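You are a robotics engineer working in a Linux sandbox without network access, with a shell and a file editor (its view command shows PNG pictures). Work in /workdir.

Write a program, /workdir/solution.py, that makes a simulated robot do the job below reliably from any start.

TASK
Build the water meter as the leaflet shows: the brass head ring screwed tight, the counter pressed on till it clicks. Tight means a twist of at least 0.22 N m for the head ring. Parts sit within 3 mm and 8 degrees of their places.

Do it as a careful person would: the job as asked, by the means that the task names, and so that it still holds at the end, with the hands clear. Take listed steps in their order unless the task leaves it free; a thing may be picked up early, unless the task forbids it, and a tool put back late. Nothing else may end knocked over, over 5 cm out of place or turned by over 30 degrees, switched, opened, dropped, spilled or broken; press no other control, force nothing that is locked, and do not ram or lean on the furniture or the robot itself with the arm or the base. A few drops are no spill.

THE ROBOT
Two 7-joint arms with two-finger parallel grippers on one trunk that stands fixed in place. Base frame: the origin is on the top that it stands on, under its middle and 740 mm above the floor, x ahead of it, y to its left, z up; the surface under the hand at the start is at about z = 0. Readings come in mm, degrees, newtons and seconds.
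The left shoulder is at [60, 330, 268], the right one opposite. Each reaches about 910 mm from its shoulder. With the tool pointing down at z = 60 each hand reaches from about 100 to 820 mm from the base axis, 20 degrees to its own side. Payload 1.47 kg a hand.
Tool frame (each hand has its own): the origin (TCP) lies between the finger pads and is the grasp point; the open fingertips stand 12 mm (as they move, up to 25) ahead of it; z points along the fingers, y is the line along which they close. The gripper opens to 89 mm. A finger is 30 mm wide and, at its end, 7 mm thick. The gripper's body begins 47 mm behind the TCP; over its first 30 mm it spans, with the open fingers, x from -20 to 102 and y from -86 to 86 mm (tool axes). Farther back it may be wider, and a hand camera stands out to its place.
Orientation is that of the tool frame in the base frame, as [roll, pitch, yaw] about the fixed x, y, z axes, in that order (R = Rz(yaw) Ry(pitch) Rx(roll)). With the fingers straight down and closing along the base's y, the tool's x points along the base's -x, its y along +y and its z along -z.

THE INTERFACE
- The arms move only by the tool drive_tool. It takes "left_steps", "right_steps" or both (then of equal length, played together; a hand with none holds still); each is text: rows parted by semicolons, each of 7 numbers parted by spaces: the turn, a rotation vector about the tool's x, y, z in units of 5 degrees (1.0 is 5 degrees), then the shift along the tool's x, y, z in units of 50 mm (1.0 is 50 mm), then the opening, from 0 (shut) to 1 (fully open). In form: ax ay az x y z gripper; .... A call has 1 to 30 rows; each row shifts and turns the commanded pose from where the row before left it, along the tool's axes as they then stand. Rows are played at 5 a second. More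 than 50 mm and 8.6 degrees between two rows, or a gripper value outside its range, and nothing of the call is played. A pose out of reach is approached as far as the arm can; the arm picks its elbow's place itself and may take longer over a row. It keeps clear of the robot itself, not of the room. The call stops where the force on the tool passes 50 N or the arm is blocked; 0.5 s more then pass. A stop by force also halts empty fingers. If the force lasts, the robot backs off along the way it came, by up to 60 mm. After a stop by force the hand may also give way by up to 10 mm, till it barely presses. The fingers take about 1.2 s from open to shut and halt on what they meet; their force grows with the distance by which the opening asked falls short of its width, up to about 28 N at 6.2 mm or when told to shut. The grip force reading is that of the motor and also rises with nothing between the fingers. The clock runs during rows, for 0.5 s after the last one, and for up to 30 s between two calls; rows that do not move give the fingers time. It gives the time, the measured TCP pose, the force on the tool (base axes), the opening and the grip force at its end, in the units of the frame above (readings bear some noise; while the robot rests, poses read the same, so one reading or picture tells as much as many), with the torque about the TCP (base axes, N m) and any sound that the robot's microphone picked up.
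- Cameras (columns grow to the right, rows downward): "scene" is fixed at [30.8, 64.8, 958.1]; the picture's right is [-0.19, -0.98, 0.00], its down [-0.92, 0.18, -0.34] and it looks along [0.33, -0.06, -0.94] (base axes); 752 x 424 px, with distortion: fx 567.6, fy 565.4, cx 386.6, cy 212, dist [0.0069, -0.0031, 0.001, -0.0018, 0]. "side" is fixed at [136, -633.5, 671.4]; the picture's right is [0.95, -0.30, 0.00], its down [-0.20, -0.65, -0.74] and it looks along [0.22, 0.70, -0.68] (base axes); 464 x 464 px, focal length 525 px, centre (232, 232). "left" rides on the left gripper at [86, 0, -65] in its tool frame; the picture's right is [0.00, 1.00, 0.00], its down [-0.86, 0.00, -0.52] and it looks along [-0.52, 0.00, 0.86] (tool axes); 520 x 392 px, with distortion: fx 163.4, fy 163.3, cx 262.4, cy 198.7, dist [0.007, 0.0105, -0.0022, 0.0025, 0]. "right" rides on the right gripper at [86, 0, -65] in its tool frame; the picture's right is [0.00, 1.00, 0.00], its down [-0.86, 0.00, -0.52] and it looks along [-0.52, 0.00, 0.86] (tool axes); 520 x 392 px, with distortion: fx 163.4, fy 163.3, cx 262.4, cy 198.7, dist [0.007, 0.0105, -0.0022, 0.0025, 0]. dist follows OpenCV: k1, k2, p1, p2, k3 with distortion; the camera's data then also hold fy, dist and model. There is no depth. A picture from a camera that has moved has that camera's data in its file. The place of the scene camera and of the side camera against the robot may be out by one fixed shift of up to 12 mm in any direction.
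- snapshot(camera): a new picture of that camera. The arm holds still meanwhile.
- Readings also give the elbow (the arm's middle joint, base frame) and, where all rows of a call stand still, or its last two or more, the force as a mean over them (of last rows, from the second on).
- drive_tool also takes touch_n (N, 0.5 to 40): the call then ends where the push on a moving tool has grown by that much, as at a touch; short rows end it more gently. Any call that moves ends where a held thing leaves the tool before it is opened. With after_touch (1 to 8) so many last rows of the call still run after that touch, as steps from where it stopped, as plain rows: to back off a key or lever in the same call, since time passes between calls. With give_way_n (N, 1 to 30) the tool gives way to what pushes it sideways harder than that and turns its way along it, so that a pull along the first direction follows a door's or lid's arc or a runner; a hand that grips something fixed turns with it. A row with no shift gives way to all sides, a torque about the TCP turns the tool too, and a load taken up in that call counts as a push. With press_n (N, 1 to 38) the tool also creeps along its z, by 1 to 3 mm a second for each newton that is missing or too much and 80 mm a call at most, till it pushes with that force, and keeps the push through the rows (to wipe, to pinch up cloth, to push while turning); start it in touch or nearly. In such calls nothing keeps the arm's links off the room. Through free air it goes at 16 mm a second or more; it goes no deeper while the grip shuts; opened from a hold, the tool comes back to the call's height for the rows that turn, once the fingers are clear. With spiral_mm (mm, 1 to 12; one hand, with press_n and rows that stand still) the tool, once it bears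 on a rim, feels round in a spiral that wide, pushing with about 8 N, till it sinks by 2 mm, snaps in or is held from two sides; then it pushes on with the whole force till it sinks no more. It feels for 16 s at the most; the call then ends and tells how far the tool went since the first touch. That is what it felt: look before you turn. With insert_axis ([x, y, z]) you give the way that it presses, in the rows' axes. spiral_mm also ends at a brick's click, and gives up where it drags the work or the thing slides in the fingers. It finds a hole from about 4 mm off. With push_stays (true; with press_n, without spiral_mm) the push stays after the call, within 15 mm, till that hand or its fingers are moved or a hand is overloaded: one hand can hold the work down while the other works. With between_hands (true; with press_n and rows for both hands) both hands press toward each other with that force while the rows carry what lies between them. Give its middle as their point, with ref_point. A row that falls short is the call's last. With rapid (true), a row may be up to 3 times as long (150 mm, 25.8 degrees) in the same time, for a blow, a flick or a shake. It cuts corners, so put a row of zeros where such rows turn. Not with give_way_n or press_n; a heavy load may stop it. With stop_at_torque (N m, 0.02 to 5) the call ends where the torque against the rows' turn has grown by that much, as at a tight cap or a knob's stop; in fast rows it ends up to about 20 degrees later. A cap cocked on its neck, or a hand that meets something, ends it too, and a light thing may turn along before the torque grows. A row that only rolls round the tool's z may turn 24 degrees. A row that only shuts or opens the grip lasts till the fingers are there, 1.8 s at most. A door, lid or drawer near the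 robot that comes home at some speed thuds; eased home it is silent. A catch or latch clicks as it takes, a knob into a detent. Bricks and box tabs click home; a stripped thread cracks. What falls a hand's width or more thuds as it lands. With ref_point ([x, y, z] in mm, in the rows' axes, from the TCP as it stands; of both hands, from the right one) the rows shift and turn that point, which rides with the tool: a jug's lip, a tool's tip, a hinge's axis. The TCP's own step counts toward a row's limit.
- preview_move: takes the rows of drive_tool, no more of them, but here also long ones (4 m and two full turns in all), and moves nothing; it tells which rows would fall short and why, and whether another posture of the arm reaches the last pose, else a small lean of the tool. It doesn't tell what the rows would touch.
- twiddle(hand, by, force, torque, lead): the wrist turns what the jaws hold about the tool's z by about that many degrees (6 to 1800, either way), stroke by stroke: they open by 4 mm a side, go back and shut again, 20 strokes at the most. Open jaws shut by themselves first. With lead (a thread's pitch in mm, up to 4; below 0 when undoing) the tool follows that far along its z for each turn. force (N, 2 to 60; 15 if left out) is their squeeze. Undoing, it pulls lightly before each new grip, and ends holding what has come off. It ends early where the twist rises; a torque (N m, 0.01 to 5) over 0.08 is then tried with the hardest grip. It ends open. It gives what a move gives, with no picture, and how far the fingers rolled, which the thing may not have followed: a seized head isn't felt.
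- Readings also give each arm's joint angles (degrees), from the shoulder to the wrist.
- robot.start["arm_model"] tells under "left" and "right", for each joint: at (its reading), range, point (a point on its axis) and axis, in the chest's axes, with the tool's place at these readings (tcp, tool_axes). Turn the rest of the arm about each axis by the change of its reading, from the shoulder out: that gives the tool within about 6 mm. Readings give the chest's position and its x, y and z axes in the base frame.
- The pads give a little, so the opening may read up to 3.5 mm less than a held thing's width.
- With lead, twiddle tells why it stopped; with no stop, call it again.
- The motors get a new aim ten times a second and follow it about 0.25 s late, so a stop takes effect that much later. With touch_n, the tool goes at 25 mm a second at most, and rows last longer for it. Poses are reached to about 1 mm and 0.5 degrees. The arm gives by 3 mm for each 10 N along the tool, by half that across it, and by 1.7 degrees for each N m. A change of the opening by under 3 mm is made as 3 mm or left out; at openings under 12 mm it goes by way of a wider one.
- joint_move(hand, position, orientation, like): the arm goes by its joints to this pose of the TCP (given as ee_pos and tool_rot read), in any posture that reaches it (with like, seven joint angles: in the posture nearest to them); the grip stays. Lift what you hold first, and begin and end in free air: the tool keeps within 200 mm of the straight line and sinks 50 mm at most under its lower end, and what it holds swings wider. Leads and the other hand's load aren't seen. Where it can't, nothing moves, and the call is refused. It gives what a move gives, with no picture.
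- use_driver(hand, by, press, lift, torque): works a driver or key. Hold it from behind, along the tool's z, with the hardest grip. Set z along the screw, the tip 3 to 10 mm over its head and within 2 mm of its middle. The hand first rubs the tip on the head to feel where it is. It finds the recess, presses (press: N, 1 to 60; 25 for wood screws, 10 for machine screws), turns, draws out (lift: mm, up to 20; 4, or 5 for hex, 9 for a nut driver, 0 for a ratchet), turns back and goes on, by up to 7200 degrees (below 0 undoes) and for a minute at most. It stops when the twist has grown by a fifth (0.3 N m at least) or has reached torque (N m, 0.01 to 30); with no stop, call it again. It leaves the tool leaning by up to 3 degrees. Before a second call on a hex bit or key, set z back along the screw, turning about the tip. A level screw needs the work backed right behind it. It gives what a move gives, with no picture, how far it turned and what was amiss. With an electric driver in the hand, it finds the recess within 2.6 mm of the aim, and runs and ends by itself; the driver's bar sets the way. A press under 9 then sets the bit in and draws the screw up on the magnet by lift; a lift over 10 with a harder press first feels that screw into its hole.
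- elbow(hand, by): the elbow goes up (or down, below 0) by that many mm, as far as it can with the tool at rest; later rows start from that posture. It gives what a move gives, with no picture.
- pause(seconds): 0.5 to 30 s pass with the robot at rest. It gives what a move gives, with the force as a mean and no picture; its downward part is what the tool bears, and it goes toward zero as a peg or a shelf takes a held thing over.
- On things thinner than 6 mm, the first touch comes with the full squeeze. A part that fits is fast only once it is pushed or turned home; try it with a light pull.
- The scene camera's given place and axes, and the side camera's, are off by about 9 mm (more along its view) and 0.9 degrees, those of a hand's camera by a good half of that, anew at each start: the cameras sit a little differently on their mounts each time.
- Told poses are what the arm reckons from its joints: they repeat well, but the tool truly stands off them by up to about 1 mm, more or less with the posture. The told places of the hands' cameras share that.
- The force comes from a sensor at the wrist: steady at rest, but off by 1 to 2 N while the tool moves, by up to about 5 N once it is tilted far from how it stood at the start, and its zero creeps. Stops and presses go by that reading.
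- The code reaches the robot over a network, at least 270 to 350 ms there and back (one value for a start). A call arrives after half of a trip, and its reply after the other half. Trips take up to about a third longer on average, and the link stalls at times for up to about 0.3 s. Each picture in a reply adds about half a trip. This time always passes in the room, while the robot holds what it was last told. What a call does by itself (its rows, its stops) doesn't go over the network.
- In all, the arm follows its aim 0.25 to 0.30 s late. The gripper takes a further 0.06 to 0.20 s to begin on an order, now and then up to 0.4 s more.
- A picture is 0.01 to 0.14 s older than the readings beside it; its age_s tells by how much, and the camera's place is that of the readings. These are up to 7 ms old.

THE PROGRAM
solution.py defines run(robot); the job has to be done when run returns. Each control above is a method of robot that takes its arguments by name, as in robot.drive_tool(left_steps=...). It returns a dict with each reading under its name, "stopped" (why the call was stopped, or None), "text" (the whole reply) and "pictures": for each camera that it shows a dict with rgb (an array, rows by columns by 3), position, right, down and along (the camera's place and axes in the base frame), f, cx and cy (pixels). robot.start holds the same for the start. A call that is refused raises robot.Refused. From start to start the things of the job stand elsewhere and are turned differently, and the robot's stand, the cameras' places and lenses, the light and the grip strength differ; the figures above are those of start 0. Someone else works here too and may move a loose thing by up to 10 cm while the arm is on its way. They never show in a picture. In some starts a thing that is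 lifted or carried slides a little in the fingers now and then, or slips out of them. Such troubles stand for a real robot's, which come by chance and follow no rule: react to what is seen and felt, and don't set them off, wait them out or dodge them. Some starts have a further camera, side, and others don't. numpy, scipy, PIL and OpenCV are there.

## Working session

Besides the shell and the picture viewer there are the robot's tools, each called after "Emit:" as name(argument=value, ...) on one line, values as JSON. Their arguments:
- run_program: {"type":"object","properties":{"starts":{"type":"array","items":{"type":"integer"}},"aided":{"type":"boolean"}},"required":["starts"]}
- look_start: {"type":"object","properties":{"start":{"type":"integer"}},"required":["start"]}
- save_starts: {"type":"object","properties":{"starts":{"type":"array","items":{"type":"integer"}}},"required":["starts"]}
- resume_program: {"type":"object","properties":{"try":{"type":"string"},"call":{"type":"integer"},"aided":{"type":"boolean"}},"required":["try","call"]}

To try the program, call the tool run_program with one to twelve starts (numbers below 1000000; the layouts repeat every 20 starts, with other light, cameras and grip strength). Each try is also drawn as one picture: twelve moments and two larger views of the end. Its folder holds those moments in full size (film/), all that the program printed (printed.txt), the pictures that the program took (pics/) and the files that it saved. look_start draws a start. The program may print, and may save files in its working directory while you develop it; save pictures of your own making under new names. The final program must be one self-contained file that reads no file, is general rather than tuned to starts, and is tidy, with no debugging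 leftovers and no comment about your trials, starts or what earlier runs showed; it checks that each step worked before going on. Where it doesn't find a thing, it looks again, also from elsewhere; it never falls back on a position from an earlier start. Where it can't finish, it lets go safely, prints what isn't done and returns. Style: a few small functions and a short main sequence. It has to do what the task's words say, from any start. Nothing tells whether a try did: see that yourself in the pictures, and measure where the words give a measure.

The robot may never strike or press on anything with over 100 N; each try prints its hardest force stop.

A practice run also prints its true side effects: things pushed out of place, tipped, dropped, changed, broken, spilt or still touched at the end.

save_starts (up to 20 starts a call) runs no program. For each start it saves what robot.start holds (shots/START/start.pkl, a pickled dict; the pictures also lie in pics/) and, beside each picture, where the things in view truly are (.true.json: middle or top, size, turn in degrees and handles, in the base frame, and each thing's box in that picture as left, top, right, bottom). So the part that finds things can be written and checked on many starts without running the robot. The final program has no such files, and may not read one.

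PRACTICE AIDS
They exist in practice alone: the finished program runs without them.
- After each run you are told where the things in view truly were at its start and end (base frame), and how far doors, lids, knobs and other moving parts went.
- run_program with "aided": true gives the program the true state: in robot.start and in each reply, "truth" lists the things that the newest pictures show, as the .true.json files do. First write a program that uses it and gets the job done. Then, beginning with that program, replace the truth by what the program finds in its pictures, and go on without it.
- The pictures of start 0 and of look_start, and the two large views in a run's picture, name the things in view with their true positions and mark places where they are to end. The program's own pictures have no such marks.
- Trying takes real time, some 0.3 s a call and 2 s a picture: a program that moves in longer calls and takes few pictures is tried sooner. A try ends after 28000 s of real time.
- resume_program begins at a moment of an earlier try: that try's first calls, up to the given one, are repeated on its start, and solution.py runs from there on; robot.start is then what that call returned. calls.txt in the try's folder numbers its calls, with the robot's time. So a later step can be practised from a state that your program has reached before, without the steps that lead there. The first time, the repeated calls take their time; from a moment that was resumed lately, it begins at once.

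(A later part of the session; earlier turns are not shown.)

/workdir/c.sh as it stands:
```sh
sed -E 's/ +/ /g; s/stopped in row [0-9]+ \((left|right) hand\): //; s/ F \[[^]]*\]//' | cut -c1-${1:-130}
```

```bash
cd /workdir; sed -n 132,168p runs/059_start11/log.txt | ./c.sh 150; grep -E 'survey' runs/059_start11/log.txt | ./c.sh
```

```text
 true release ([290.0, 9.0, 54.0], [37.0, 71.0], 0) tcp [290. 9. 73.7] w 69.2 0.1
== mark build counter 620.2
v045 find counter q 2.24 p [ 362.5 -235.8 3. ] t 0 err [-0.5 -1.8 -1.8] tt 0
approach right tried 1 trouble 391.0 1217.0 price -59.0 [ 0. 0. -1.] [ -0. -0. -23.55] room [99.71] [ 102. -68. -73. 154. -66. 78. -134.] 51.0
v047 level counter q 2.65 p [ 363.5 -233.3 5. ] t 0 err [0.5 0.7 0.2] tt 0 [2.7 2.72] 1.01
down [0.3 0.2 0.1]
v048 level counter q 2.46 p [ 363.3 -233.4 5.4] t 0 err [0.3 0.6 0.6] tt 0 [2.66 2.68 2.15] 1.01
== mark grip counter 644.4
 * 653.8 right [ 365.2 -174.7 134.6] w 14.8 'stopped (right hand): the held thing left the tool
STUCK the counter slipped out
== mark build counter 659.5
v050 seated counter q 0.02 p [285.2 5.5 71.5] t 0 err [-170.8 183.5 71.7] tt 180
v051 find counter q 0.19 p [ 406.3 -176.2 3. ] t 0 err [-49.7 1.8 3.2] tt 180
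mount left [ 2.86 1.07 10.44 -0.23 0.02 -0.16] [ 0.1 -0.06]
mount right [-0.53 -7.02 8.87 0.02 -0.27 -0.24] [ 0.04 -0.02]
v052 find counter q 0.61 p [ 455.9 -177.7 3. ] t 0 err [-0.1 0.3 3.2] tt 180
v053 find counter q 0.61 p [ 455.8 -177.3 3. ] t 0 err [-0.2 0.7 3.2] tt 180
v054 find counter q 0.20 p [ -2.8 -313.5 3. ] t 0 err [-458.8 -135.5 3.2] tt 180
mount left [ 3. 0.99 10.49 -0.32 -0.04 -0.15] [ 0.1 -0.06]
mount right [-0.52 -6.93 8.79 0.08 -0.27 -0.26] [ 0.04 -0.02]
v055 find counter q 0.46 p [ 455.7 -177.3 3. ] t 0 err [-0.3 0.7 3.2] tt 180
v056 find counter q 0.45 p [ 455.7 -177.3 3. ] t 0 err [-0.3 0.7 3.2] tt 180
v057 find counter q 0.45 p [ 455.6 -177.5 3. ] t 0 err [-0.4 0.5 3.2] tt 180
STUCK the counter is not to be found
== mark build counter 829.6
v058 seated counter q 0.02 p [290.9 11. 66.5] t 0 err [-165.1 189. 66.7] tt 180
mount left [ 2.48 1.15 10.47 -0.22 0.19 -0.21] [ 0.1 -0.07]
mount right [-0.52 -6.93 8.78 0.08 -0.31 -0.22] [ 0.04 -0.02]
v059 find counter q 0.57 p [ 455.6 -177.6 3. ] t 0 err [-0.4 0.4 3.2] tt 180
v060 find counter q 0.54 p [ 454.7 -177.8 3. ] t 0 err [-1.3 0.2 3.2] tt 180
v061 find counter q 0.55 p [ 455.1 -177.3 3. ] t 0 err [-0.9 0.7 3.2] tt 180
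mount left [ 2.87 1.01 10.44 -0.24 0.01 -0.16] [ 0.1 -0.06]
mount right [-0.65 -6.94 8.8 0.09 -0.22 -0.25] [ 0.04 -0.02]
v062 find counter q 0.49 p [ 455.6 -177.3 3. ] t 0 err [-0.4 0.7 3.2] tt 180
v063 find counter q 0.48 p [ 455.9 -177.3 3. ] t 0 err [-0.1 0.7 3.2] tt 180
v064 find counter q 0.46 p [ 455.6 -177.3 3. ] t 0 err [-0.4 0.7 3.2] tt 180
STUCK the counter is not to be found
v000 survey body q 1.58 p [289. 8.1 3. ] t 0 err [-1. -0.9 3. ] tt 0
v000 survey counter q 2.56 p [ 360.8 -231.1 3. ] t 0 err [-2.2 2.9 -1.8] tt 0
v000 survey head ring q 2.54 p [ 383. -363. 3.] t 0 err [-2. 2. -1.9] tt 0
v000 survey sealing r q 2.25 p [ 238.8 -322.4 3. ] t 0 err [-1.2 -1.4 -2.1] tt 0
v000 survey chamber c q 2.61 p [328.7 181.1 3. ] t 0 err [-0.3 1.1 -1.9] tt 0
v000 survey impeller q 1.27 p [202.4 233.2 3. ] t 0 err [-1.6 -0.8 -2.6] tt 0
v000 survey measuring q 1.41 p [344.8 326.8 3. ] t 0 err [-0.2 2.8 -2.1] tt 0
v000 survey strainer q 1.76 p [249.4 194.5 3. ] t 0 err [-0.6 0.5 -2.4] tt 0
```

View /workdir/runs/059_start11/film.png

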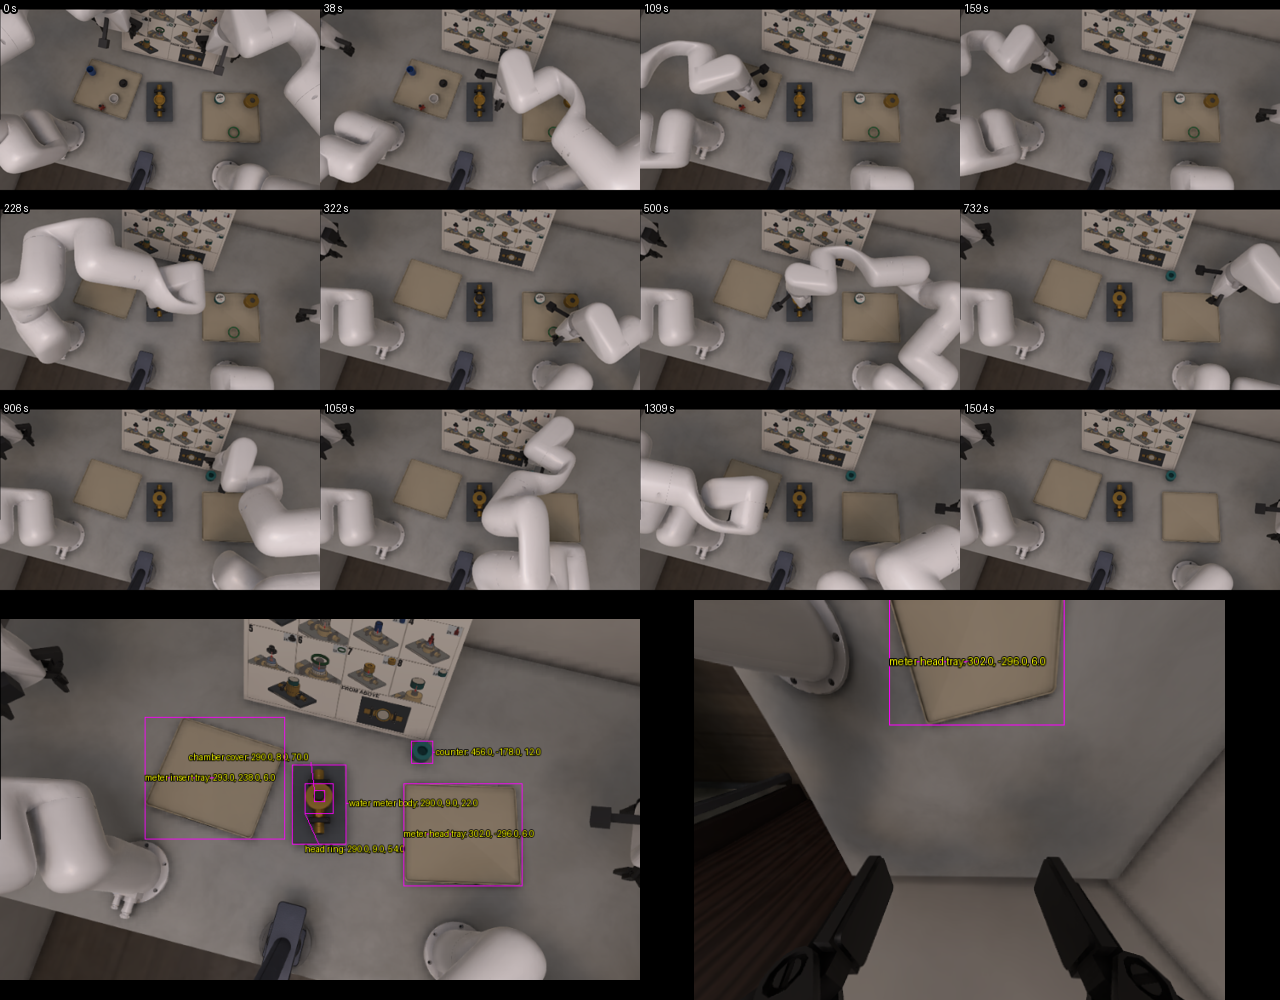

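```bash
cd /workdir; ls; wc -l src/*; cat src/a_head.py src/b_vision.py
```

```text
__pycache__
build.sh
c.sh
data.py
dbg.py
ed.py
exp.py
kin.py
lab.py
lib0.py
m.py
mont.py
motion.py
off.py
pics
plan.py
res.py
runs
shots
show.sh
sm.py
solution.py
src
start0
surv.py
t1.py
t2.py
t3.py
t4.py
t5.py
t6.py
t7.py
t8.py
t9.py
ta.py
tb.py
tc.py
td.py
te.py
tf.py
tg.py
th.py
ti.py
tj.py
tk.py
tl.py
tm.py
tmp
tn.py
to.py
tp.py
tq.py
tr.py
ts.py
tt.py
tu.py
tv.py
tw.py
vis0.py
vis1.py
x.py
x1.py
x2.py
x3.py
   57 src/a_head.py
  216 src/b_vision.py
  305 src/c_arm.py
  459 src/d_task.py
   41 src/e_debug.py
 1078 total
"""Builds the water meter: finds each part with the hand cameras, stacks it in the body,
screws the head ring tight and presses the counter on. Units: mm, degrees, newtons."""
from collections import namedtuple
from contextlib import suppress
from itertools import product

import cv2
import numpy as np
from scipy.ndimage import maximum_filter
from scipy.sparse import csr_matrix
from scipy.sparse.csgraph import dijkstra
from scipy.spatial.distance import cdist
from scipy.spatial.transform import Rotation as Rot

rng = np.random.default_rng(1)
UP = np.array([0.0, 0.0, 1.0])
OPEN = 88.7

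# A part is a pile of tubes (inner radius, outer radius, low, high) about its axis, with circles of
# known colour (radius, height, colour). It is gripped `depth` below its top, where it is `width` wide.
# `seat` is the height of its foot in the finished meter.
Part = namedtuple('Part', 'name tubes colours width depth seat vanes wall', defaults=[0, 0])
BODY = Part('body', [(19.5, 23.3, 38, 44.3)], [(21.5, 44.3, 'brass'), (45, 8, 'plate')], 47, 0, 0)
STRAINER = Part('strainer basket', [(16.2, 18.4, 1.5, 33.3)],
                [(18.5, 14, 'slots'), (18.5, 22, 'slots'), (17.4, 33.3, 'white')], 36.4, 8, 20)
CHAMBER = Part('measuring chamber', [(13.7, 15.3, 1.2, 41.8)],
               [(15.3, 20, 'blue'), (7, 41.8, 'blue'), (12, 41.8, 'blue')], 30.6, 8, 22)
IMPELLER = Part('impeller', [(0, 5.4, 42.2, 46.8), (0, 5.4, 21, 42.2)],
                [(5.4, 10, 'red'), (5.4, 28, 'red'), (2.5, 46.8, 'black')], 10.9, 9, 26, 6)
COVER = Part('chamber cover', [(0, 18.1, 8, 10), (0, 9.9, 10, 26.2)],
             [(15, 10, 'black'), (6, 26.2, 'black')], 20, 11, 57)
SEAL = Part('sealing ring', [(20, 23.3, 2.7, 2.8), (20, 23.3, 2.8, 7.8)], [(21.6, 7.8, 'green')], 3.5, 3, 44, wall=21.7)
HEAD = Part('head ring', [(10.8, 27.4, 0, 34.2)], [(16, 34.2, 'brass'), (24, 34.2, 'brass')], 54.9, 20, 37)
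COUNTER = Part('counter', [(0, 19.9, 23.9, 24.4), (0, 21.5, 0, 23.9)],
               [(21.5, 8, 'teal'), (21.5, 16, 'teal'), (17, 24.4, 'white')], 42.9, 11, 71)
STEPS = [STRAINER, CHAMBER, IMPELLER, COVER, SEAL, HEAD, COUNTER]

# Where a thing is: its foot, its axes, and how well the pictures bear that out.
Place = namedtuple('Place', 'p R score', defaults=[np.eye(3), 0.0])


class Stuck(Exception):
    """A step did not work out."""


def height(part):
    return max(tube[3] for tube in part.tubes)


def tip(opening):
    """How far the fingertips stand ahead of the TCP."""
    return np.sqrt(55 ** 2 - (opening / 2 - 8.9) ** 2) - 30.0


def turned(vector):
    return Rot.from_rotvec(vector, degrees=True).as_matrix()


# ---------------------------------------------------------------- seeing

# Middle and spread of log brightness, log red/green, log blue/green and log local contrast, against the table.
COLOURS = {
    'brass': ((-0.3, 0.26, -0.85, 0), (0.9, 0.18, 0.35, 99)), 'plate': ((-0.65, -0.07, 0.12, 0), (0.35, 0.1, 0.12, 99)),
    'blue': ((-1.0, -0.58, 0.6, 0), (0.9, 0.45, 0.3, 99)), 'red': ((-1.5, 1.05, 0.1, 0), (0.9, 0.42, 0.4, 99)),
    'green': ((-0.6, -0.7, -0.46, 0), (0.8, 0.35, 0.17, 99)), 'teal': ((-0.85, -0.52, -0.05, 0), (0.7, 0.24, 0.13, 99)),
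    'black': ((-1.35, 0, 0.03, 0), (0.5, 0.15, 0.15, 99)), 'white': ((0.4, 0, 0, 0), (0.4, 0.08, 0.09, 99)),
    'slots': ((-0.15, 0.03, -0.04, -2.3), (0.35, 0.07, 0.09, 0.9))}
FINGER_EDGES = [((-11, 0.15, -2.4), (11, 0.15, -2.4)), ((-14.5, 0.15, -30), (-14.5, 0.15, -5)),
                ((15.5, 7.05, -4.5), (15.5, 7.05, -14)), ((15.2, 2.5, -3), (15.2, 5.5, -3))]
CAMERA_AT = np.array([86.0, 0.0, -65.0])
CAMERA_AXES = turned([0, -31.13, 0]) @ turned([0, 0, 90])


def likeness(tone, colour):
    middle, spread = np.float32(COLOURS[colour])
    return np.exp(-0.5 * np.square((tone - middle) / spread).sum(-1))


def log_colours(rgb):
    red, green, blue = np.moveaxis(np.log(np.maximum(rgb, 0) + 4), -1, 0)
    return np.stack([green, red - green, blue - green], -1)


def grey_point(pictures):
    """A camera's colour cast: the commonest tint in its pictures is the table's."""
    tints = np.vstack([log_colours(cv2.resize(np.float32(p['rgb'][:230]), (100, 50), interpolation=cv2.INTER_AREA))
                       .reshape(-1, 3)[:, 1:] for p in pictures])
    tint = np.zeros(2)
    for reach in (0.3, 0.15, 0.1, 0.07, 0.05, 0.04, 0.04, 0.04):
        tint = np.median(tints[np.linalg.norm(tints - tint, axis=1) < reach], 0)
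    return tint


class View:
    """A hand camera's picture, straightened, with its edge directions and colours."""

    def __init__(self, picture, opening, mount=np.zeros(6), tint=(0, 0)):
        told = np.array([picture['right'], picture['down'], picture['along']]).T
        self.eye, self.R = picture['position'] + told @ mount[:3], told @ turned(mount[3:])
        self.tool = told @ CAMERA_AXES.T
        self.tcp, self.opening = picture['position'] - self.tool @ CAMERA_AT, opening
        K = np.array([[picture['f'], 0, picture['cx'] - 0.5], [0, picture.get('fy', picture['f']), picture['cy'] - 0.5],
                      [0, 0, 1]])
        self.K = K * [[2], [2], [1]]
        size = tuple(2 * n for n in picture['rgb'].shape[1::-1])
        maps = cv2.initUndistortRectifyMap(K, np.array(picture.get('dist', [0] * 5), float), None, self.K, size, cv2.CV_32FC1)
        rgb = cv2.remap(np.float32(picture['rgb']), *maps, cv2.INTER_CUBIC, borderMode=cv2.BORDER_REPLICATE)
        rgb = cv2.GaussianBlur(rgb, (0, 0), 1)
        self.rgb = rgb  #DBG
        gx, gy = cv2.Scharr(rgb, -1, 1, 0), cv2.Scharr(rgb, -1, 0, 1)
        energy = (gx * gx + gy * gy).sum(2)
        usual = cv2.GaussianBlur(energy, (0, 0), 6) + 6 * np.median(energy[::4, ::4])
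        edges = np.dstack([(gx * gx - gy * gy).sum(2) / usual, (2 * gx * gy).sum(2) / usual])
        self.edges = [cv2.GaussianBlur(edges, (0, 0), 3) * 2, edges]
        tone = log_colours(rgb)
        tone -= np.float32([np.median(tone[:460:4, ::4, 0]), *tint])
        detail = np.square(tone[..., 0] - cv2.GaussianBlur(tone[..., 0], (0, 0), 3))
        self.tone = np.dstack([tone, np.log(cv2.GaussianBlur(detail, (0, 0), 3) + 1e-5) / 2])
        self.free = self.without_hand(cv2.remap(np.ones(picture['rgb'].shape[:2], np.float32), *maps, cv2.INTER_NEAREST))

    def without_hand(self, free):
        """Clears the mask where the hand is in the way."""
        y, z = self.opening / 2, tip(self.opening)
        blade = [(x, *yz) for x in (-15, 15.5) for yz in ((y, z - 2.5), (y + 7, z - 2.5), (y, z - 40), (y + 9, z - 40))]
        link = [(x, *yz) for x in (-15, 12) for yz in ((y + 4, z - 20), (y + 12, z - 20), (y, z - 50), (y + 18, z - 42),
                                                       (52, -70), (5, -70))]
        palm = [(25, y, z) for z in (-47, -90) for y in (-45, 45)]
        for shape in (blade, link, np.multiply(blade, [1, -1, 1]), np.multiply(link, [1, -1, 1]), palm):
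            cv2.fillConvexPoly(free, cv2.convexHull(np.int32(self.project(shape @ self.tool.T + self.tcp))), 0)
        return cv2.erode(free, np.ones((7, 7)))

    def project(self, X):
        P = np.float32(X - self.eye) @ np.float32(self.K @ self.R.T).T
        return P[..., :2] / np.maximum(P[..., 2:], 1)

    def placed(self, held):
        """Where a thing stands that has this place in the tool's frame."""
        return Place(self.tcp + self.tool @ held.p, self.tool @ held.R)

    def sample(self, image, X):
        return cv2.remap(image, self.project(X), None, cv2.INTER_LINEAR)

    def match(self, X, T, sharp=True):
        """How strongly the picture has edges through the points X that run along T."""
        uv = self.project(X)
        du, dv = np.moveaxis(self.project(X + T) - uv, -1, 0)
        field = cv2.remap(self.edges[sharp], uv, None, cv2.INTER_LINEAR)
        return ((dv * dv - du * du) * field[..., 0] - 2 * du * dv * field[..., 1]) / (du * du + dv * dv + 1e-6)


def climb(score, spread, count=200, rounds=12):
    """Cross-entropy search for the parameters that score best, on blurred edges first."""
    mean, cov, limit = np.zeros(len(spread)), np.diag(np.square(spread, dtype=float)), np.multiply(spread, 3)
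    for k in range(rounds):
        trials = np.clip(rng.multivariate_normal(mean, cov, count * (3 if k == 0 else 1)), -limit, limit)
        best = trials[np.argsort(-score(trials, k > 3))[:count // 10]]
        mean, cov = best.mean(0), 0.75 * np.cov(best.T) + 0.25 * cov
    return mean


def line(a, b, step=1.5):
    """Points and their directions."""
    X = np.linspace(a, b, max(6, int(np.linalg.norm(np.subtract(b, a)) / step)))
    return np.c_[X, np.tile((X[1] - X[0]) / np.linalg.norm(X[1] - X[0]), (len(X), 1))]


def circle(r, z, step=1.5):
    a = np.linspace(0, 2 * np.pi, max(8, int(2 * np.pi * r / step)), endpoint=False)
    return np.c_[r * np.cos(a), r * np.sin(a), 0 * a + z, -np.sin(a), np.cos(a), 0 * a]


def find_mount(view):
    """How the camera sits on the hand (shift and turn in its own axes), from the fingers in its picture."""
    E = np.vstack([line(a, b) for a, b in FINGER_EDGES]) + [0, view.opening / 2, tip(view.opening), 0, 0, 0]
    E = np.vstack([E, E * [1, -1, 1, 1, -1, 1]])
    X, T = (E[:, :3] - CAMERA_AT) @ CAMERA_AXES, E[:, 3:] @ CAMERA_AXES

    def score(mounts, sharp):
        back = turned(mounts[:, 3:]) @ view.R.T
        return (view.match((X - mounts[:, None, :3]) @ back + view.eye, T @ back, sharp).mean(1)
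                - 0.1 * np.square(mounts[:, 3:]).sum(1))
    return climb(score, [4, 4, 6, 0.3, 0.3, 0.3], 300, 20)


def outline(part, eye):
    """Edge points, directions and weights of a part as seen from `eye`; creases weigh less than silhouettes."""
    pieces = []
    for inner, outer, low, high in part.tubes:
        for r, z, facing in ((outer, high, eye[2] > high), (outer, low, eye[2] < low), (inner, high, -1)):
            C = circle(r, z)[:999 if r else 0]
            pieces.append(np.c_[C, np.where(facing * ((eye - C[:, :3])[:, :2] * C[:, :2]).sum(1) > 0, 0.4, 1)])
        if np.hypot(*eye[:2]) > 1.5 * outer and high - low > 3:
            for a in np.arctan2(eye[1], eye[0]) + np.array([-1, 1]) * np.arccos(outer / np.hypot(*eye[:2])):
                L = line(*[(outer * np.cos(a), outer * np.sin(a), z) for z in (low + 1, high - 1)], 2.5)
                pieces.append(np.c_[L, np.ones(len(L))])
    for k in range(part.vanes):
        corners = np.array([(8, 0, 0), (12.4, 0, 0), (12.4, 0, 18), (8, 0, 18)]) @ turned(UP * 360 * k / part.vanes)
        L = np.vstack([line(a, b) for a, b in zip(corners, corners[1:])])
        pieces.append(np.c_[L, np.full(len(L), 0.35)])
    return np.vstack(pieces)


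def in_sight(view, X, things):
    """Which points are in the picture and hidden neither by the hand nor by the (part, place) things."""
    rays = view.eye - X
    rays = X[:, None] + (rays / np.linalg.norm(rays, axis=1)[:, None])[:, None] * np.arange(1, 90)[:, None]
    seen = view.sample(view.free, X[None])[0] > 0.5
    for part, place in things:
        local = (rays - place.p) @ place.R
        r, z = np.hypot(local[..., 0], local[..., 1]), local[..., 2]
        for inner, outer, low, high in part.tubes:
            seen &= ~((r >= inner * 1.02) & (r < outer - 0.3) & (z > low + 0.3) & (z < high - 0.3)).any(1)
    return seen


def scorer(view, part, place, others):
    """A function that tells how well the part's edges and colours fit the picture at many places near this one."""
    def visible(points):
        return points[in_sight(view, points[:, :3] @ place.R.T + place.p, [(part, place), *others])]
    E = visible(outline(part, (view.eye - place.p) @ place.R))
    spots = [(visible(circle(r, z, 4))[:, :3], colour) for r, z, colour in part.colours]
    spots = [(S, colour) for S, colour in spots if len(S) > 2]

    def score(p, R, sharp, colour_weight):
        if len(E) < 20 or not spots:
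            return np.zeros(len(p))
        Rt = R.transpose(0, 2, 1)
        edge = view.match(E[:, :3] @ Rt + p[:, None], E[:, 3:6] @ Rt, sharp) @ E[:, 6] / (E[:, 6].sum() + 8)
        hues = [likeness(view.sample(view.tone, S @ Rt + p[:, None]), colour).mean(1) for S, colour in spots]
        return (edge + (0.4 if sharp else 1)) * np.exp(colour_weight * np.log(np.add(hues, 0.02)).mean(0))
    return score


def fit(views, part, place, spread, others=(), axes=np.eye(3), colour_weight=0.3, pivot=None):
    """The best place near this one; `spread` says how far it may shift along and turn about the axes.
    Colour leads the way and counts in the score, but the edges alone settle the place."""
    scores = [scorer(view, part, place, others) for view in views]
    middle = place.R[:, 2] * (part.tubes[0][2] + height(part)) / 2 if pivot is None else pivot - place.p

    def moved(steps):
        turn = turned(steps[:, 3:5] @ axes[:, :2].T)
        return (place.p + middle + steps[:, :3] @ axes.T - turn @ middle,
                turn @ place.R @ turned(steps[:, 5:] * UP))

    def score(steps, sharp, weight):
        return np.mean([s(*moved(steps), sharp, weight) for s in scores], 0)
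    step = climb(lambda steps, sharp: score(steps, sharp, colour_weight - 0.3 * sharp), [*spread, 20 * bool(part.vanes)])
    p, R = moved(step[None])
    return Place(p[0], R[0], score(step[None], True, colour_weight)[0])


def candidates(view, part, level=3.0, count=6):
    """Spots at this level where the part's colours lie as they should."""
    grid = np.stack(np.meshgrid(np.arange(-90, 560, 2.5), np.arange(-690, 690, 2.5), [level]), -1)[:, :, 0]
    distance = np.hypot(*np.ogrid[-55:56:2.5, -55:56:2.5])
    total = 1
    for r, z, colour in part.colours:
        ring = np.exp(-0.5 * np.square((distance - r) / 2))
        hue = likeness(view.sample(view.tone, grid + UP * z), colour) * view.sample(view.free, grid + UP * z)
        total = total * np.maximum(cv2.filter2D(hue, -1, ring / ring.sum()), 0) ** (1 / len(part.colours))
    peaks = (total == maximum_filter(total, 11)) & (total > 0.1)
    return list(grid[peaks][np.argsort(-total[peaks])[:count]])


def sightings(view, part, others=(), hints=()):
    """Places where the part may stand in this picture."""
    found = []
    for spot in [*hints, *candidates(view, part)]:
        place = fit([view], part, Place(spot), [5, 5, 0, 0, 0], others, colour_weight=0.7)
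        rims = np.vstack([circle(tube[1], z, 4) for tube in part.tubes for z in tube[2:]])[:, :3]
        found.append(place._replace(score=place.score * view.sample(view.free, rims[None] + place.p).mean() ** 2))
    return found
```

```bash
cd /workdir; cat src/c_arm.py
```

```text
# ---------------------------------------------------------------- moving

# Capsules (link, from, to, radius) round an arm whose joints stand at zero, from its shoulder, and round the trunk.
LINKS = [
    (0, (0, 0, -240), (0, 0, -120), 48), (1, (0, -10, -90), (0, -15, 0), 46),
    (2, (0, 20, 0), (0, 88, 0), 46), (2, (0, 88, 0), (0, 88, 130), 44), (2, (0, 88, 130), (0, 0, 135), 46),
    (2, (0, 0, 135), (0, 0, 200), 48), (3, (0, 0, 200), (52, 35, 293), 48), (3, (52, 35, 293), (52, -70, 293), 48),
    (4, (52, -70, 293), (-25, -65, 360), 46), (4, (-25, -65, 360), (-25, 0, 380), 44),
    (4, (-25, 0, 380), (-25, 0, 490), 42), (5, (-25, 0, 490), (-25, -65, 570), 34),
    (5, (-25, -65, 570), (-25, -60, 635), 36), (6, (-25, -60, 635), (-25, 20, 635), 42),
    (6, (-25, 20, 635), (-101, 0, 625), 42), (6, (-101, 0, 625), (-101, 0, 750), 42)]
TRUNK = [((0, 0, 10), (0, 0, 60), 47), ((62, 0, 95), (-70, 0, 95), 30), ((-5, 0, 110), (-195, 0, 700), 16),
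         ((-140, -40, 770), (-140, 40, 770), 90), ((-10, 330, 25), (-20, 330, 25), 28), ((-10, -330, 25), (-20, -330, 25), 28)]
# Balls round the column under a shoulder, from the shoulder, as the robot's own check of its moves takes it.
COLUMN = np.array([(16, 0, -207, 51), (10, 0, -141, 46), *[(0, 0, z, 48) for z in (-103, -68, -33, 0)]])
JOINT_WEIGHT = np.array([1.0, 1.0, 0.8, 0.8, 0.5, 0.5, 0.3])
YAWS = np.arange(-180, 180, 10.0)


def beads(a, b, radius):
    count = int(np.ceil(np.linalg.norm(np.subtract(a, b)) / radius)) + 1
    return np.c_[np.linspace(a, b, count), np.full(count, radius)]


def hand_balls(opening):
    y = opening / 2
    half = np.array([(0, y + 5, 10, 12), (0, y + 12, -18, 17), (0, y + 24, -50, 19), (0, 24, -92, 38)])
    return np.vstack([half, half * [1, -1, 1, 1], (92, 0, -72, 26), (60, 0, -100, 14)])


def guard_balls(opening):
    """The zone round a hand that the robot keeps off its columns."""
    half = np.array([(0, opening / 2 - 5, 11, 41), (0, 45, -51, 39)])
    return np.vstack([half, half * [1, -1, 1, 1], (0, 0, -92, 77), (90, 0, -78, 39), (0, 0, -143, 64)])


def facing(yaw, lean=0.0):
    """Tool axes with the fingers down, leaning about the line along which they close."""
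    return Rot.from_euler('yz', np.stack(np.broadcast_arrays(180.0 - lean, yaw), -1), degrees=True).as_matrix()


def gaps(A, ra, B, rb):
    """The least distance between two sets of balls, for each posture."""
    squares = (A * A).sum(-1)[..., None] + (B * B).sum(-1)[..., None, :] - 2 * A @ np.swapaxes(B, -1, -2)
    return (np.sqrt(np.maximum(squares, 0)) - ra[:, None] - rb).min((1, 2))


class Chain:
    """Kinematics and rough shape of an arm, for many postures at once."""

    def __init__(self, model, chest):
        self.at, (self.low, self.high) = np.array(model['at']), np.array(model['range']).T
        self.points, self.tcp = np.add(model['point'], chest), np.add(model['tcp'], chest)
        self.axes = model['axis'] / np.linalg.norm(model['axis'], axis=1, keepdims=True)
        self.tool = Rot.from_matrix(np.transpose(model['tool_axes'])).as_matrix()
        (R,), (t,) = self.frames(np.zeros((1, 7)))
        balls = [(k, ball) for k, *capsule in LINKS for ball in beads(*capsule)]
        mirror = [1, -np.sign(self.points[0, 1]), 1]
        self.balls = np.array([[*(ball[:3] * mirror + self.points[0] - t[k]) @ R[k], ball[3]] for k, ball in balls])
        self.link = np.array([k for k, _ in balls] + [7] * len(hand_balls(0)))

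    def frames(self, q):
        R, t = np.tile(np.eye(3), (len(q), 8, 1, 1)), np.zeros((len(q), 8, 3))
        angle, K = np.radians(q - self.at)[..., None, None], np.cross(np.eye(3), self.axes[:, None])
        turn = np.eye(3) + np.sin(angle) * K + (1 - np.cos(angle)) * (K @ K)
        for i in range(7):
            R[:, i + 1] = R[:, i] @ turn[:, i]
            t[:, i + 1] = t[:, i] + (R[:, i] - R[:, i + 1]) @ self.points[i]
        return R, t

    def forward(self, q):
        R, t = self.frames(np.atleast_2d(q))
        return R[:, 7] @ self.tcp + t[:, 7], R[:, 7] @ self.tool

    def inverse(self, p, axes, q, rounds=30):
        """Postures near q that reach the poses, and which of them do."""
        low, high = self.low + 9, self.high - 9
        for k in range(rounds + 1):
            R, t = self.frames(q)
            tcp = R[:, 7] @ self.tcp + t[:, 7]
            error = np.c_[(p - tcp) / 300, Rot.from_matrix(axes @ (R[:, 7] @ self.tool).transpose(0, 2, 1)).as_rotvec()]
            if k == rounds:
                return q, np.abs(error).max(1) < 1e-3
            A = np.einsum('nkij,kj->nki', R[:, :7], self.axes)
            P = np.einsum('nkij,kj->nki', R[:, :7], self.points) + t[:, :7]
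            J = np.concatenate([np.cross(A, tcp[:, None] - P) / 300, A], 2)
            for _ in range(2):
                step = (J @ np.linalg.solve(J.transpose(0, 2, 1) @ J + 1e-3 * np.eye(6), error[..., None]))[..., 0]
                J[((q <= low) & (step < 0)) | ((q >= high) & (step > 0))] = 0
            step *= np.minimum(1, 0.5 / (np.abs(step).max(1, keepdims=True) + 1e-9))
            q = np.clip(q + np.degrees(step), low, high)

    def shape(self, q, opening):
        R, t = self.frames(np.atleast_2d(q))
        hand = hand_balls(opening)
        balls = np.r_[self.balls, np.c_[hand[:, :3] @ self.tool.T + self.tcp, hand[:, 3]]]
        return np.einsum('nkij,kj->nki', R[:, self.link], balls[:, :3]) + t[:, self.link], balls[:, 3]


class Arm:
    def __init__(self, cell, side):
        self.cell, self.robot, self.side = cell, cell.robot, side
        self.chain = Chain(self.robot.start['arm_model'][side], self.robot.start['chest position'])
        self.outward = np.sign(self.chain.points[0, 1])
        self.mount, self.tint, self.grip, self.held, self.sounds = np.zeros(6), (0, 0), OPEN, None, ''
        self.read(self.robot.start)
        self.aim = self.p, self.R

    def read(self, reply):
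        self.reply, self.width = reply, reply[self.side + '_width']
        self.p, self.q = np.array(reply[self.side + '_ee_pos']), np.array(reply[self.side + '_joint angles'])
        self.R = Rot.from_euler('xyz', reply[self.side + '_tool_rot'], degrees=True).as_matrix()
        self.sounds += str(reply.get('heard') or '')
        note_reply(self)  #DBG

    def foot(self):
        """Where the foot of the held part is."""
        return self.p + self.R @ self.held.p

    def drive(self, rows, **options):
        """Plays rows of turn and shift at the present grip; tells why they were stopped."""
        for i in range(0, len(rows), 30):
            text = '; '.join(' '.join(f'{v:.5f}' for v in (*row, self.grip / OPEN)) for row in rows[i:i + 30])
            self.read(self.robot.drive_tool(**{self.side + '_steps': text}, **options))
            if self.reply['stopped']:
                self.aim = self.p, self.R
                return self.reply['stopped']

    def go(self, p, R=None, step=25.0, **options):
        """Moves in a straight line; tells whether the tool got there."""
        (start, axes), R = self.aim, self.aim[1] if R is None else R
        turn = Rot.from_matrix(axes.T @ R).as_rotvec(degrees=True)
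        n = int(np.ceil(max(1, np.linalg.norm(p - start) / step, np.linalg.norm(turn) / 6)))
        rows = [[*turn / n / 5, *(p - start) @ axes @ turned(turn * i / n) / n / 50] for i in range(n)]
        there = not self.drive(rows, **options) and np.linalg.norm(self.p - p) < 3
        self.aim = (p, R) if there else (self.p, self.R)
        return there

    def shift(self, by, **options):
        return self.go(self.aim[0] + by, **options)

    def rest(self):
        self.read(self.robot.pause(seconds=0.5))

    def home_in(self, p, step=2.5):
        """Brings the measured TCP to p, unless it feels the same touch twice; gives how far it is short."""
        for _ in range(4):
            before = self.p
            self.shift(p - self.p, step=step, touch_n=3)
            self.rest()
            if min(np.linalg.norm(self.p - p), np.linalg.norm(self.p - before)) < 0.6:
                break
        return np.linalg.norm(self.p - p)

    def roomward(self, p):
        """The level direction from p in which the hand has more room: off its column, or to the middle of its reach."""
        way = (p - self.chain.points[0]) * [1, 1, 0]
        if np.linalg.norm(way) > 170:
            way = np.array([300.1 - p[0], 150 * self.outward - p[1], 0])
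        return way / np.linalg.norm(way)

    def rise(self, level, step=15):
        """Goes up to the level, and steps aside where the robot's own body is in the way."""
        for attempt in range(6):
            if self.aim[0][2] > level - 1 or self.shift(UP * (level - self.aim[0][2]), step=step):
                return
            if attempt: log('rise short', self.p)  #DBG
            if attempt:
                self.shift(self.roomward(self.p) * 25 + UP * 10, step=step)
        raise Stuck('the hand cannot rise')

        self.grip = min(opening, OPEN)
        self.drive([[0] * 6])

    def picture(self):
        self.rest()
        reply = self.robot.snapshot(camera=self.side)
        note_truth(reply)  #DBG
        return reply['pictures'][self.side]

    def look(self):
        picture = self.picture()
        note_picture(self, picture)  #DBG
        return View(picture, self.width, self.mount, self.tint)

    def room(self, q):
        """How far each posture keeps from the robot itself, the table, the leaflet and the things on the table."""
        other, cell = self.cell.other(self), self.cell
        (Y,), ry = other.chain.shape(other.q, other.width)
        (X, r), k = self.chain.shape(q, self.width), self.chain.link
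        hand, middle = k == 7, (k == 3) | (k == 4)
        pairs = [((k > 4) & ~hand, k <= 2), (hand, (k == 2) | middle), (middle, k == 0)]
        (p, R), guard = self.chain.forward(q), guard_balls(self.width)
        columns = np.vstack([COLUMN + [*arm.chain.points[0], 0] for arm in cell.arms])
        bulk, things = (k > 1) & (r > 18), cell.obstacles()
        return np.min([*[gaps(X[:, a], r[a], X[:, b], r[b]) for a, b in pairs],
                       gaps(guard[:, :3] @ R.transpose(0, 2, 1) + p[:, None], guard[:, 3], columns[:, :3], columns[:, 3]) + 25,
                       gaps(X[:, k > 1], r[k > 1], np.r_[cell.trunk[:, :3], Y], np.r_[cell.trunk[:, 3], ry]),
                       gaps(X[:, bulk], r[bulk], things[:, :3], things[:, 3]) + 22,
                       (X[..., 2] - r)[:, bulk & (r > 20)].min(1) + 10,
                       ((cell.front - X[..., 0] + 0.58 * np.minimum(X[..., 2], 330)) * 0.86 - r).min(1) + 20,
                       (cell.half_width - np.abs(X[..., 1] - cell.centre[1]) - r).min(1)], 0)

    def aloft(self, q):
        """In which postures the fingertips and what they hold pass over everything on the table."""
        points = [(x, y * (self.width / 2 + 7), tip(self.width)) for x in (-15, 15) for y in (-1, 1)]
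        if self.held:
            points += list(circle(27, 0, 20)[:, :3] @ self.held.R.T + self.held.p)
        p, R = self.chain.forward(q)
        X = points @ R.transpose(0, 2, 1) + p[:, None]
        over_meter = np.linalg.norm((X - self.cell.centre)[..., :2], axis=-1) < 50
        return (X[..., 2] > np.maximum(57, over_meter * (self.cell.top() + 6))).all(1)

    def postures(self, path, R, least=27):
        """Postures at the start of any of the tool paths (n, stops, 3) from which it can be followed with room to spare.
        Gives them with the number of their path and a price that grows as the room shrinks."""
        k = np.repeat(np.arange(len(R)), max(30, 200 // len(R)))
        q = rng.uniform(self.chain.low, self.chain.high, (len(k), 7))
        q[::4] = self.q + rng.normal(0, 20, q[::4].shape)
        room = np.full(len(k), 45.0)
        for stop in reversed(range(path.shape[1])):
            if len(k):
                q, reached = self.chain.inverse(path[k, stop], R[k], q)
                room = np.minimum(room, self.room(q)) * reached
                q, k, room = q[room > least], k[room > least], room[room > least]
        return q, k, -10 * room

    def route(self, goals, price, floor, ceiling, tilt, least):
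        """The cheapest clear way to one of the goal postures, on a roadmap that is checked only where it is used."""
        def clear(q):
            p, R = self.chain.forward(q)
            return ((self.room(q) > least) & self.aloft(q) & (p[:, 2] > floor) & (p[:, 2] < ceiling)
                    & (-R[:, 2, 2] > np.cos(np.radians(tilt))))
        n, least = 900, min(least, self.room(self.q[None])[0] - 3)
        mix = rng.uniform(0, 1, (n, 1))
        seeds = self.q * mix + goals[rng.integers(len(goals), size=n)] * (1 - mix) + rng.normal(0, 60, (n, 7)) * rng.random((n, 1))
        p, R = self.chain.forward(seeds)
        p[:, 2] = rng.uniform(floor + 20, min(ceiling - 20, floor + 200), n)
        yaw = np.degrees(np.arctan2(R[:, 1, 1], R[:, 0, 1])) - 90
        q, reached = self.chain.inverse(p, facing(yaw, rng.uniform(-10, 20, n)), seeds, 15)
        nodes, ends = np.r_[self.q[None], goals, q[reached & clear(q)]], slice(1, len(goals) + 1)
        D = cdist(nodes * JOINT_WEIGHT, nodes * JOINT_WEIGHT)
        cost = np.where(D <= np.sort(D, 1)[:, min(20, len(D) - 1), None], 15 + D + D * D / 400, 0)
        cost[0, ends], checked = 15 + D[0, ends], set()
        for _ in range(400):
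            total, before = dijkstra(csr_matrix(cost), directed=False, indices=0, return_predecessors=True)
            way = [1 + np.argmin(total[ends] + price)]
            if np.isinf(total[way[0]]):
                return None
            while way[0]:
                way.insert(0, before[way[0]])
            for a, b in set(zip(way, way[1:])) - checked:
                if clear(np.linspace(nodes[a], nodes[b], int(D[a, b] / 3) + 3)[1:-1]).all():
                    checked.add((a, b))
                else:
                    cost[a, b] = cost[b, a] = 0
            if set(zip(way, way[1:])) <= checked:
                return nodes[way], way[-1] - 1

    def follow(self, way):
        """Goes along the way in short joint moves, leaving out a refused stop within a leg; tells whether it got through."""
        for a, b in zip(way, way[1:]):
            for q in np.linspace(a, b, int(np.abs((b - a) * JOINT_WEIGHT).max() / 45) + 2)[1:]:
                (p,), (R,) = self.chain.forward(q)
                try:
                    self.read(self.robot.joint_move(
                        hand=self.side, position=p.tolist(), like=q.tolist(),
                        orientation=Rot.from_matrix(R).as_euler('xyz', degrees=True).tolist()))
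                except self.robot.Refused:
                    log('refused', q.round(), self.room(q[None]), np.allclose(q, b))  #DBG
                    if np.allclose(q, b):
                        return False
                    continue
                self.aim = (self.p, self.R) if self.reply['stopped'] else (p, R)
                if self.reply['stopped']:
                    return False
        return True

    def travel(self, goals, price, floor=125, tilt=80):
        """Goes to one of the goal postures with the TCP above the floor; gives its number."""
        usable = np.flatnonzero(self.aloft(goals)) if len(goals) else []
        if not len(usable):
            raise Stuck('a place is out of reach')
        self.rise(floor + 5)
        for k, least in enumerate((26, 28, 36, 45, 24, 30)):
            some = rng.permutation(usable)[:1 + len(usable) // 2] if k else usable
            best = some[np.argsort(np.linalg.norm((goals[some] - self.q) * JOINT_WEIGHT, axis=1) + price[some])[:150]]
            floor = min(floor, self.chain.forward(goals[best])[0][:, 2].min() - 3)
            plan = self.route(goals[best], price[best], floor, max(floor + 140, self.p[2] + 40) + 90 * k, tilt + 15 * k, least)
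            if plan is None: log('no route', k)  #DBG
            if plan and self.follow(plan[0]):
                return best[plan[1]]
        raise Stuck('the arm finds no way')

    def visit(self, p, yaws=YAWS, leans=(0, 12, 24), **options):
        """Brings the fingers to point at p from there, at any of the yaws."""
        for lean in leans:
            R = facing(np.array(yaws, float), lean)
            q, _, price = self.postures((p - R[:, :, 2] * [p[2], p[2], 0])[:, None], R)
            if len(q):
                break
        self.travel(q, price, **options)
```

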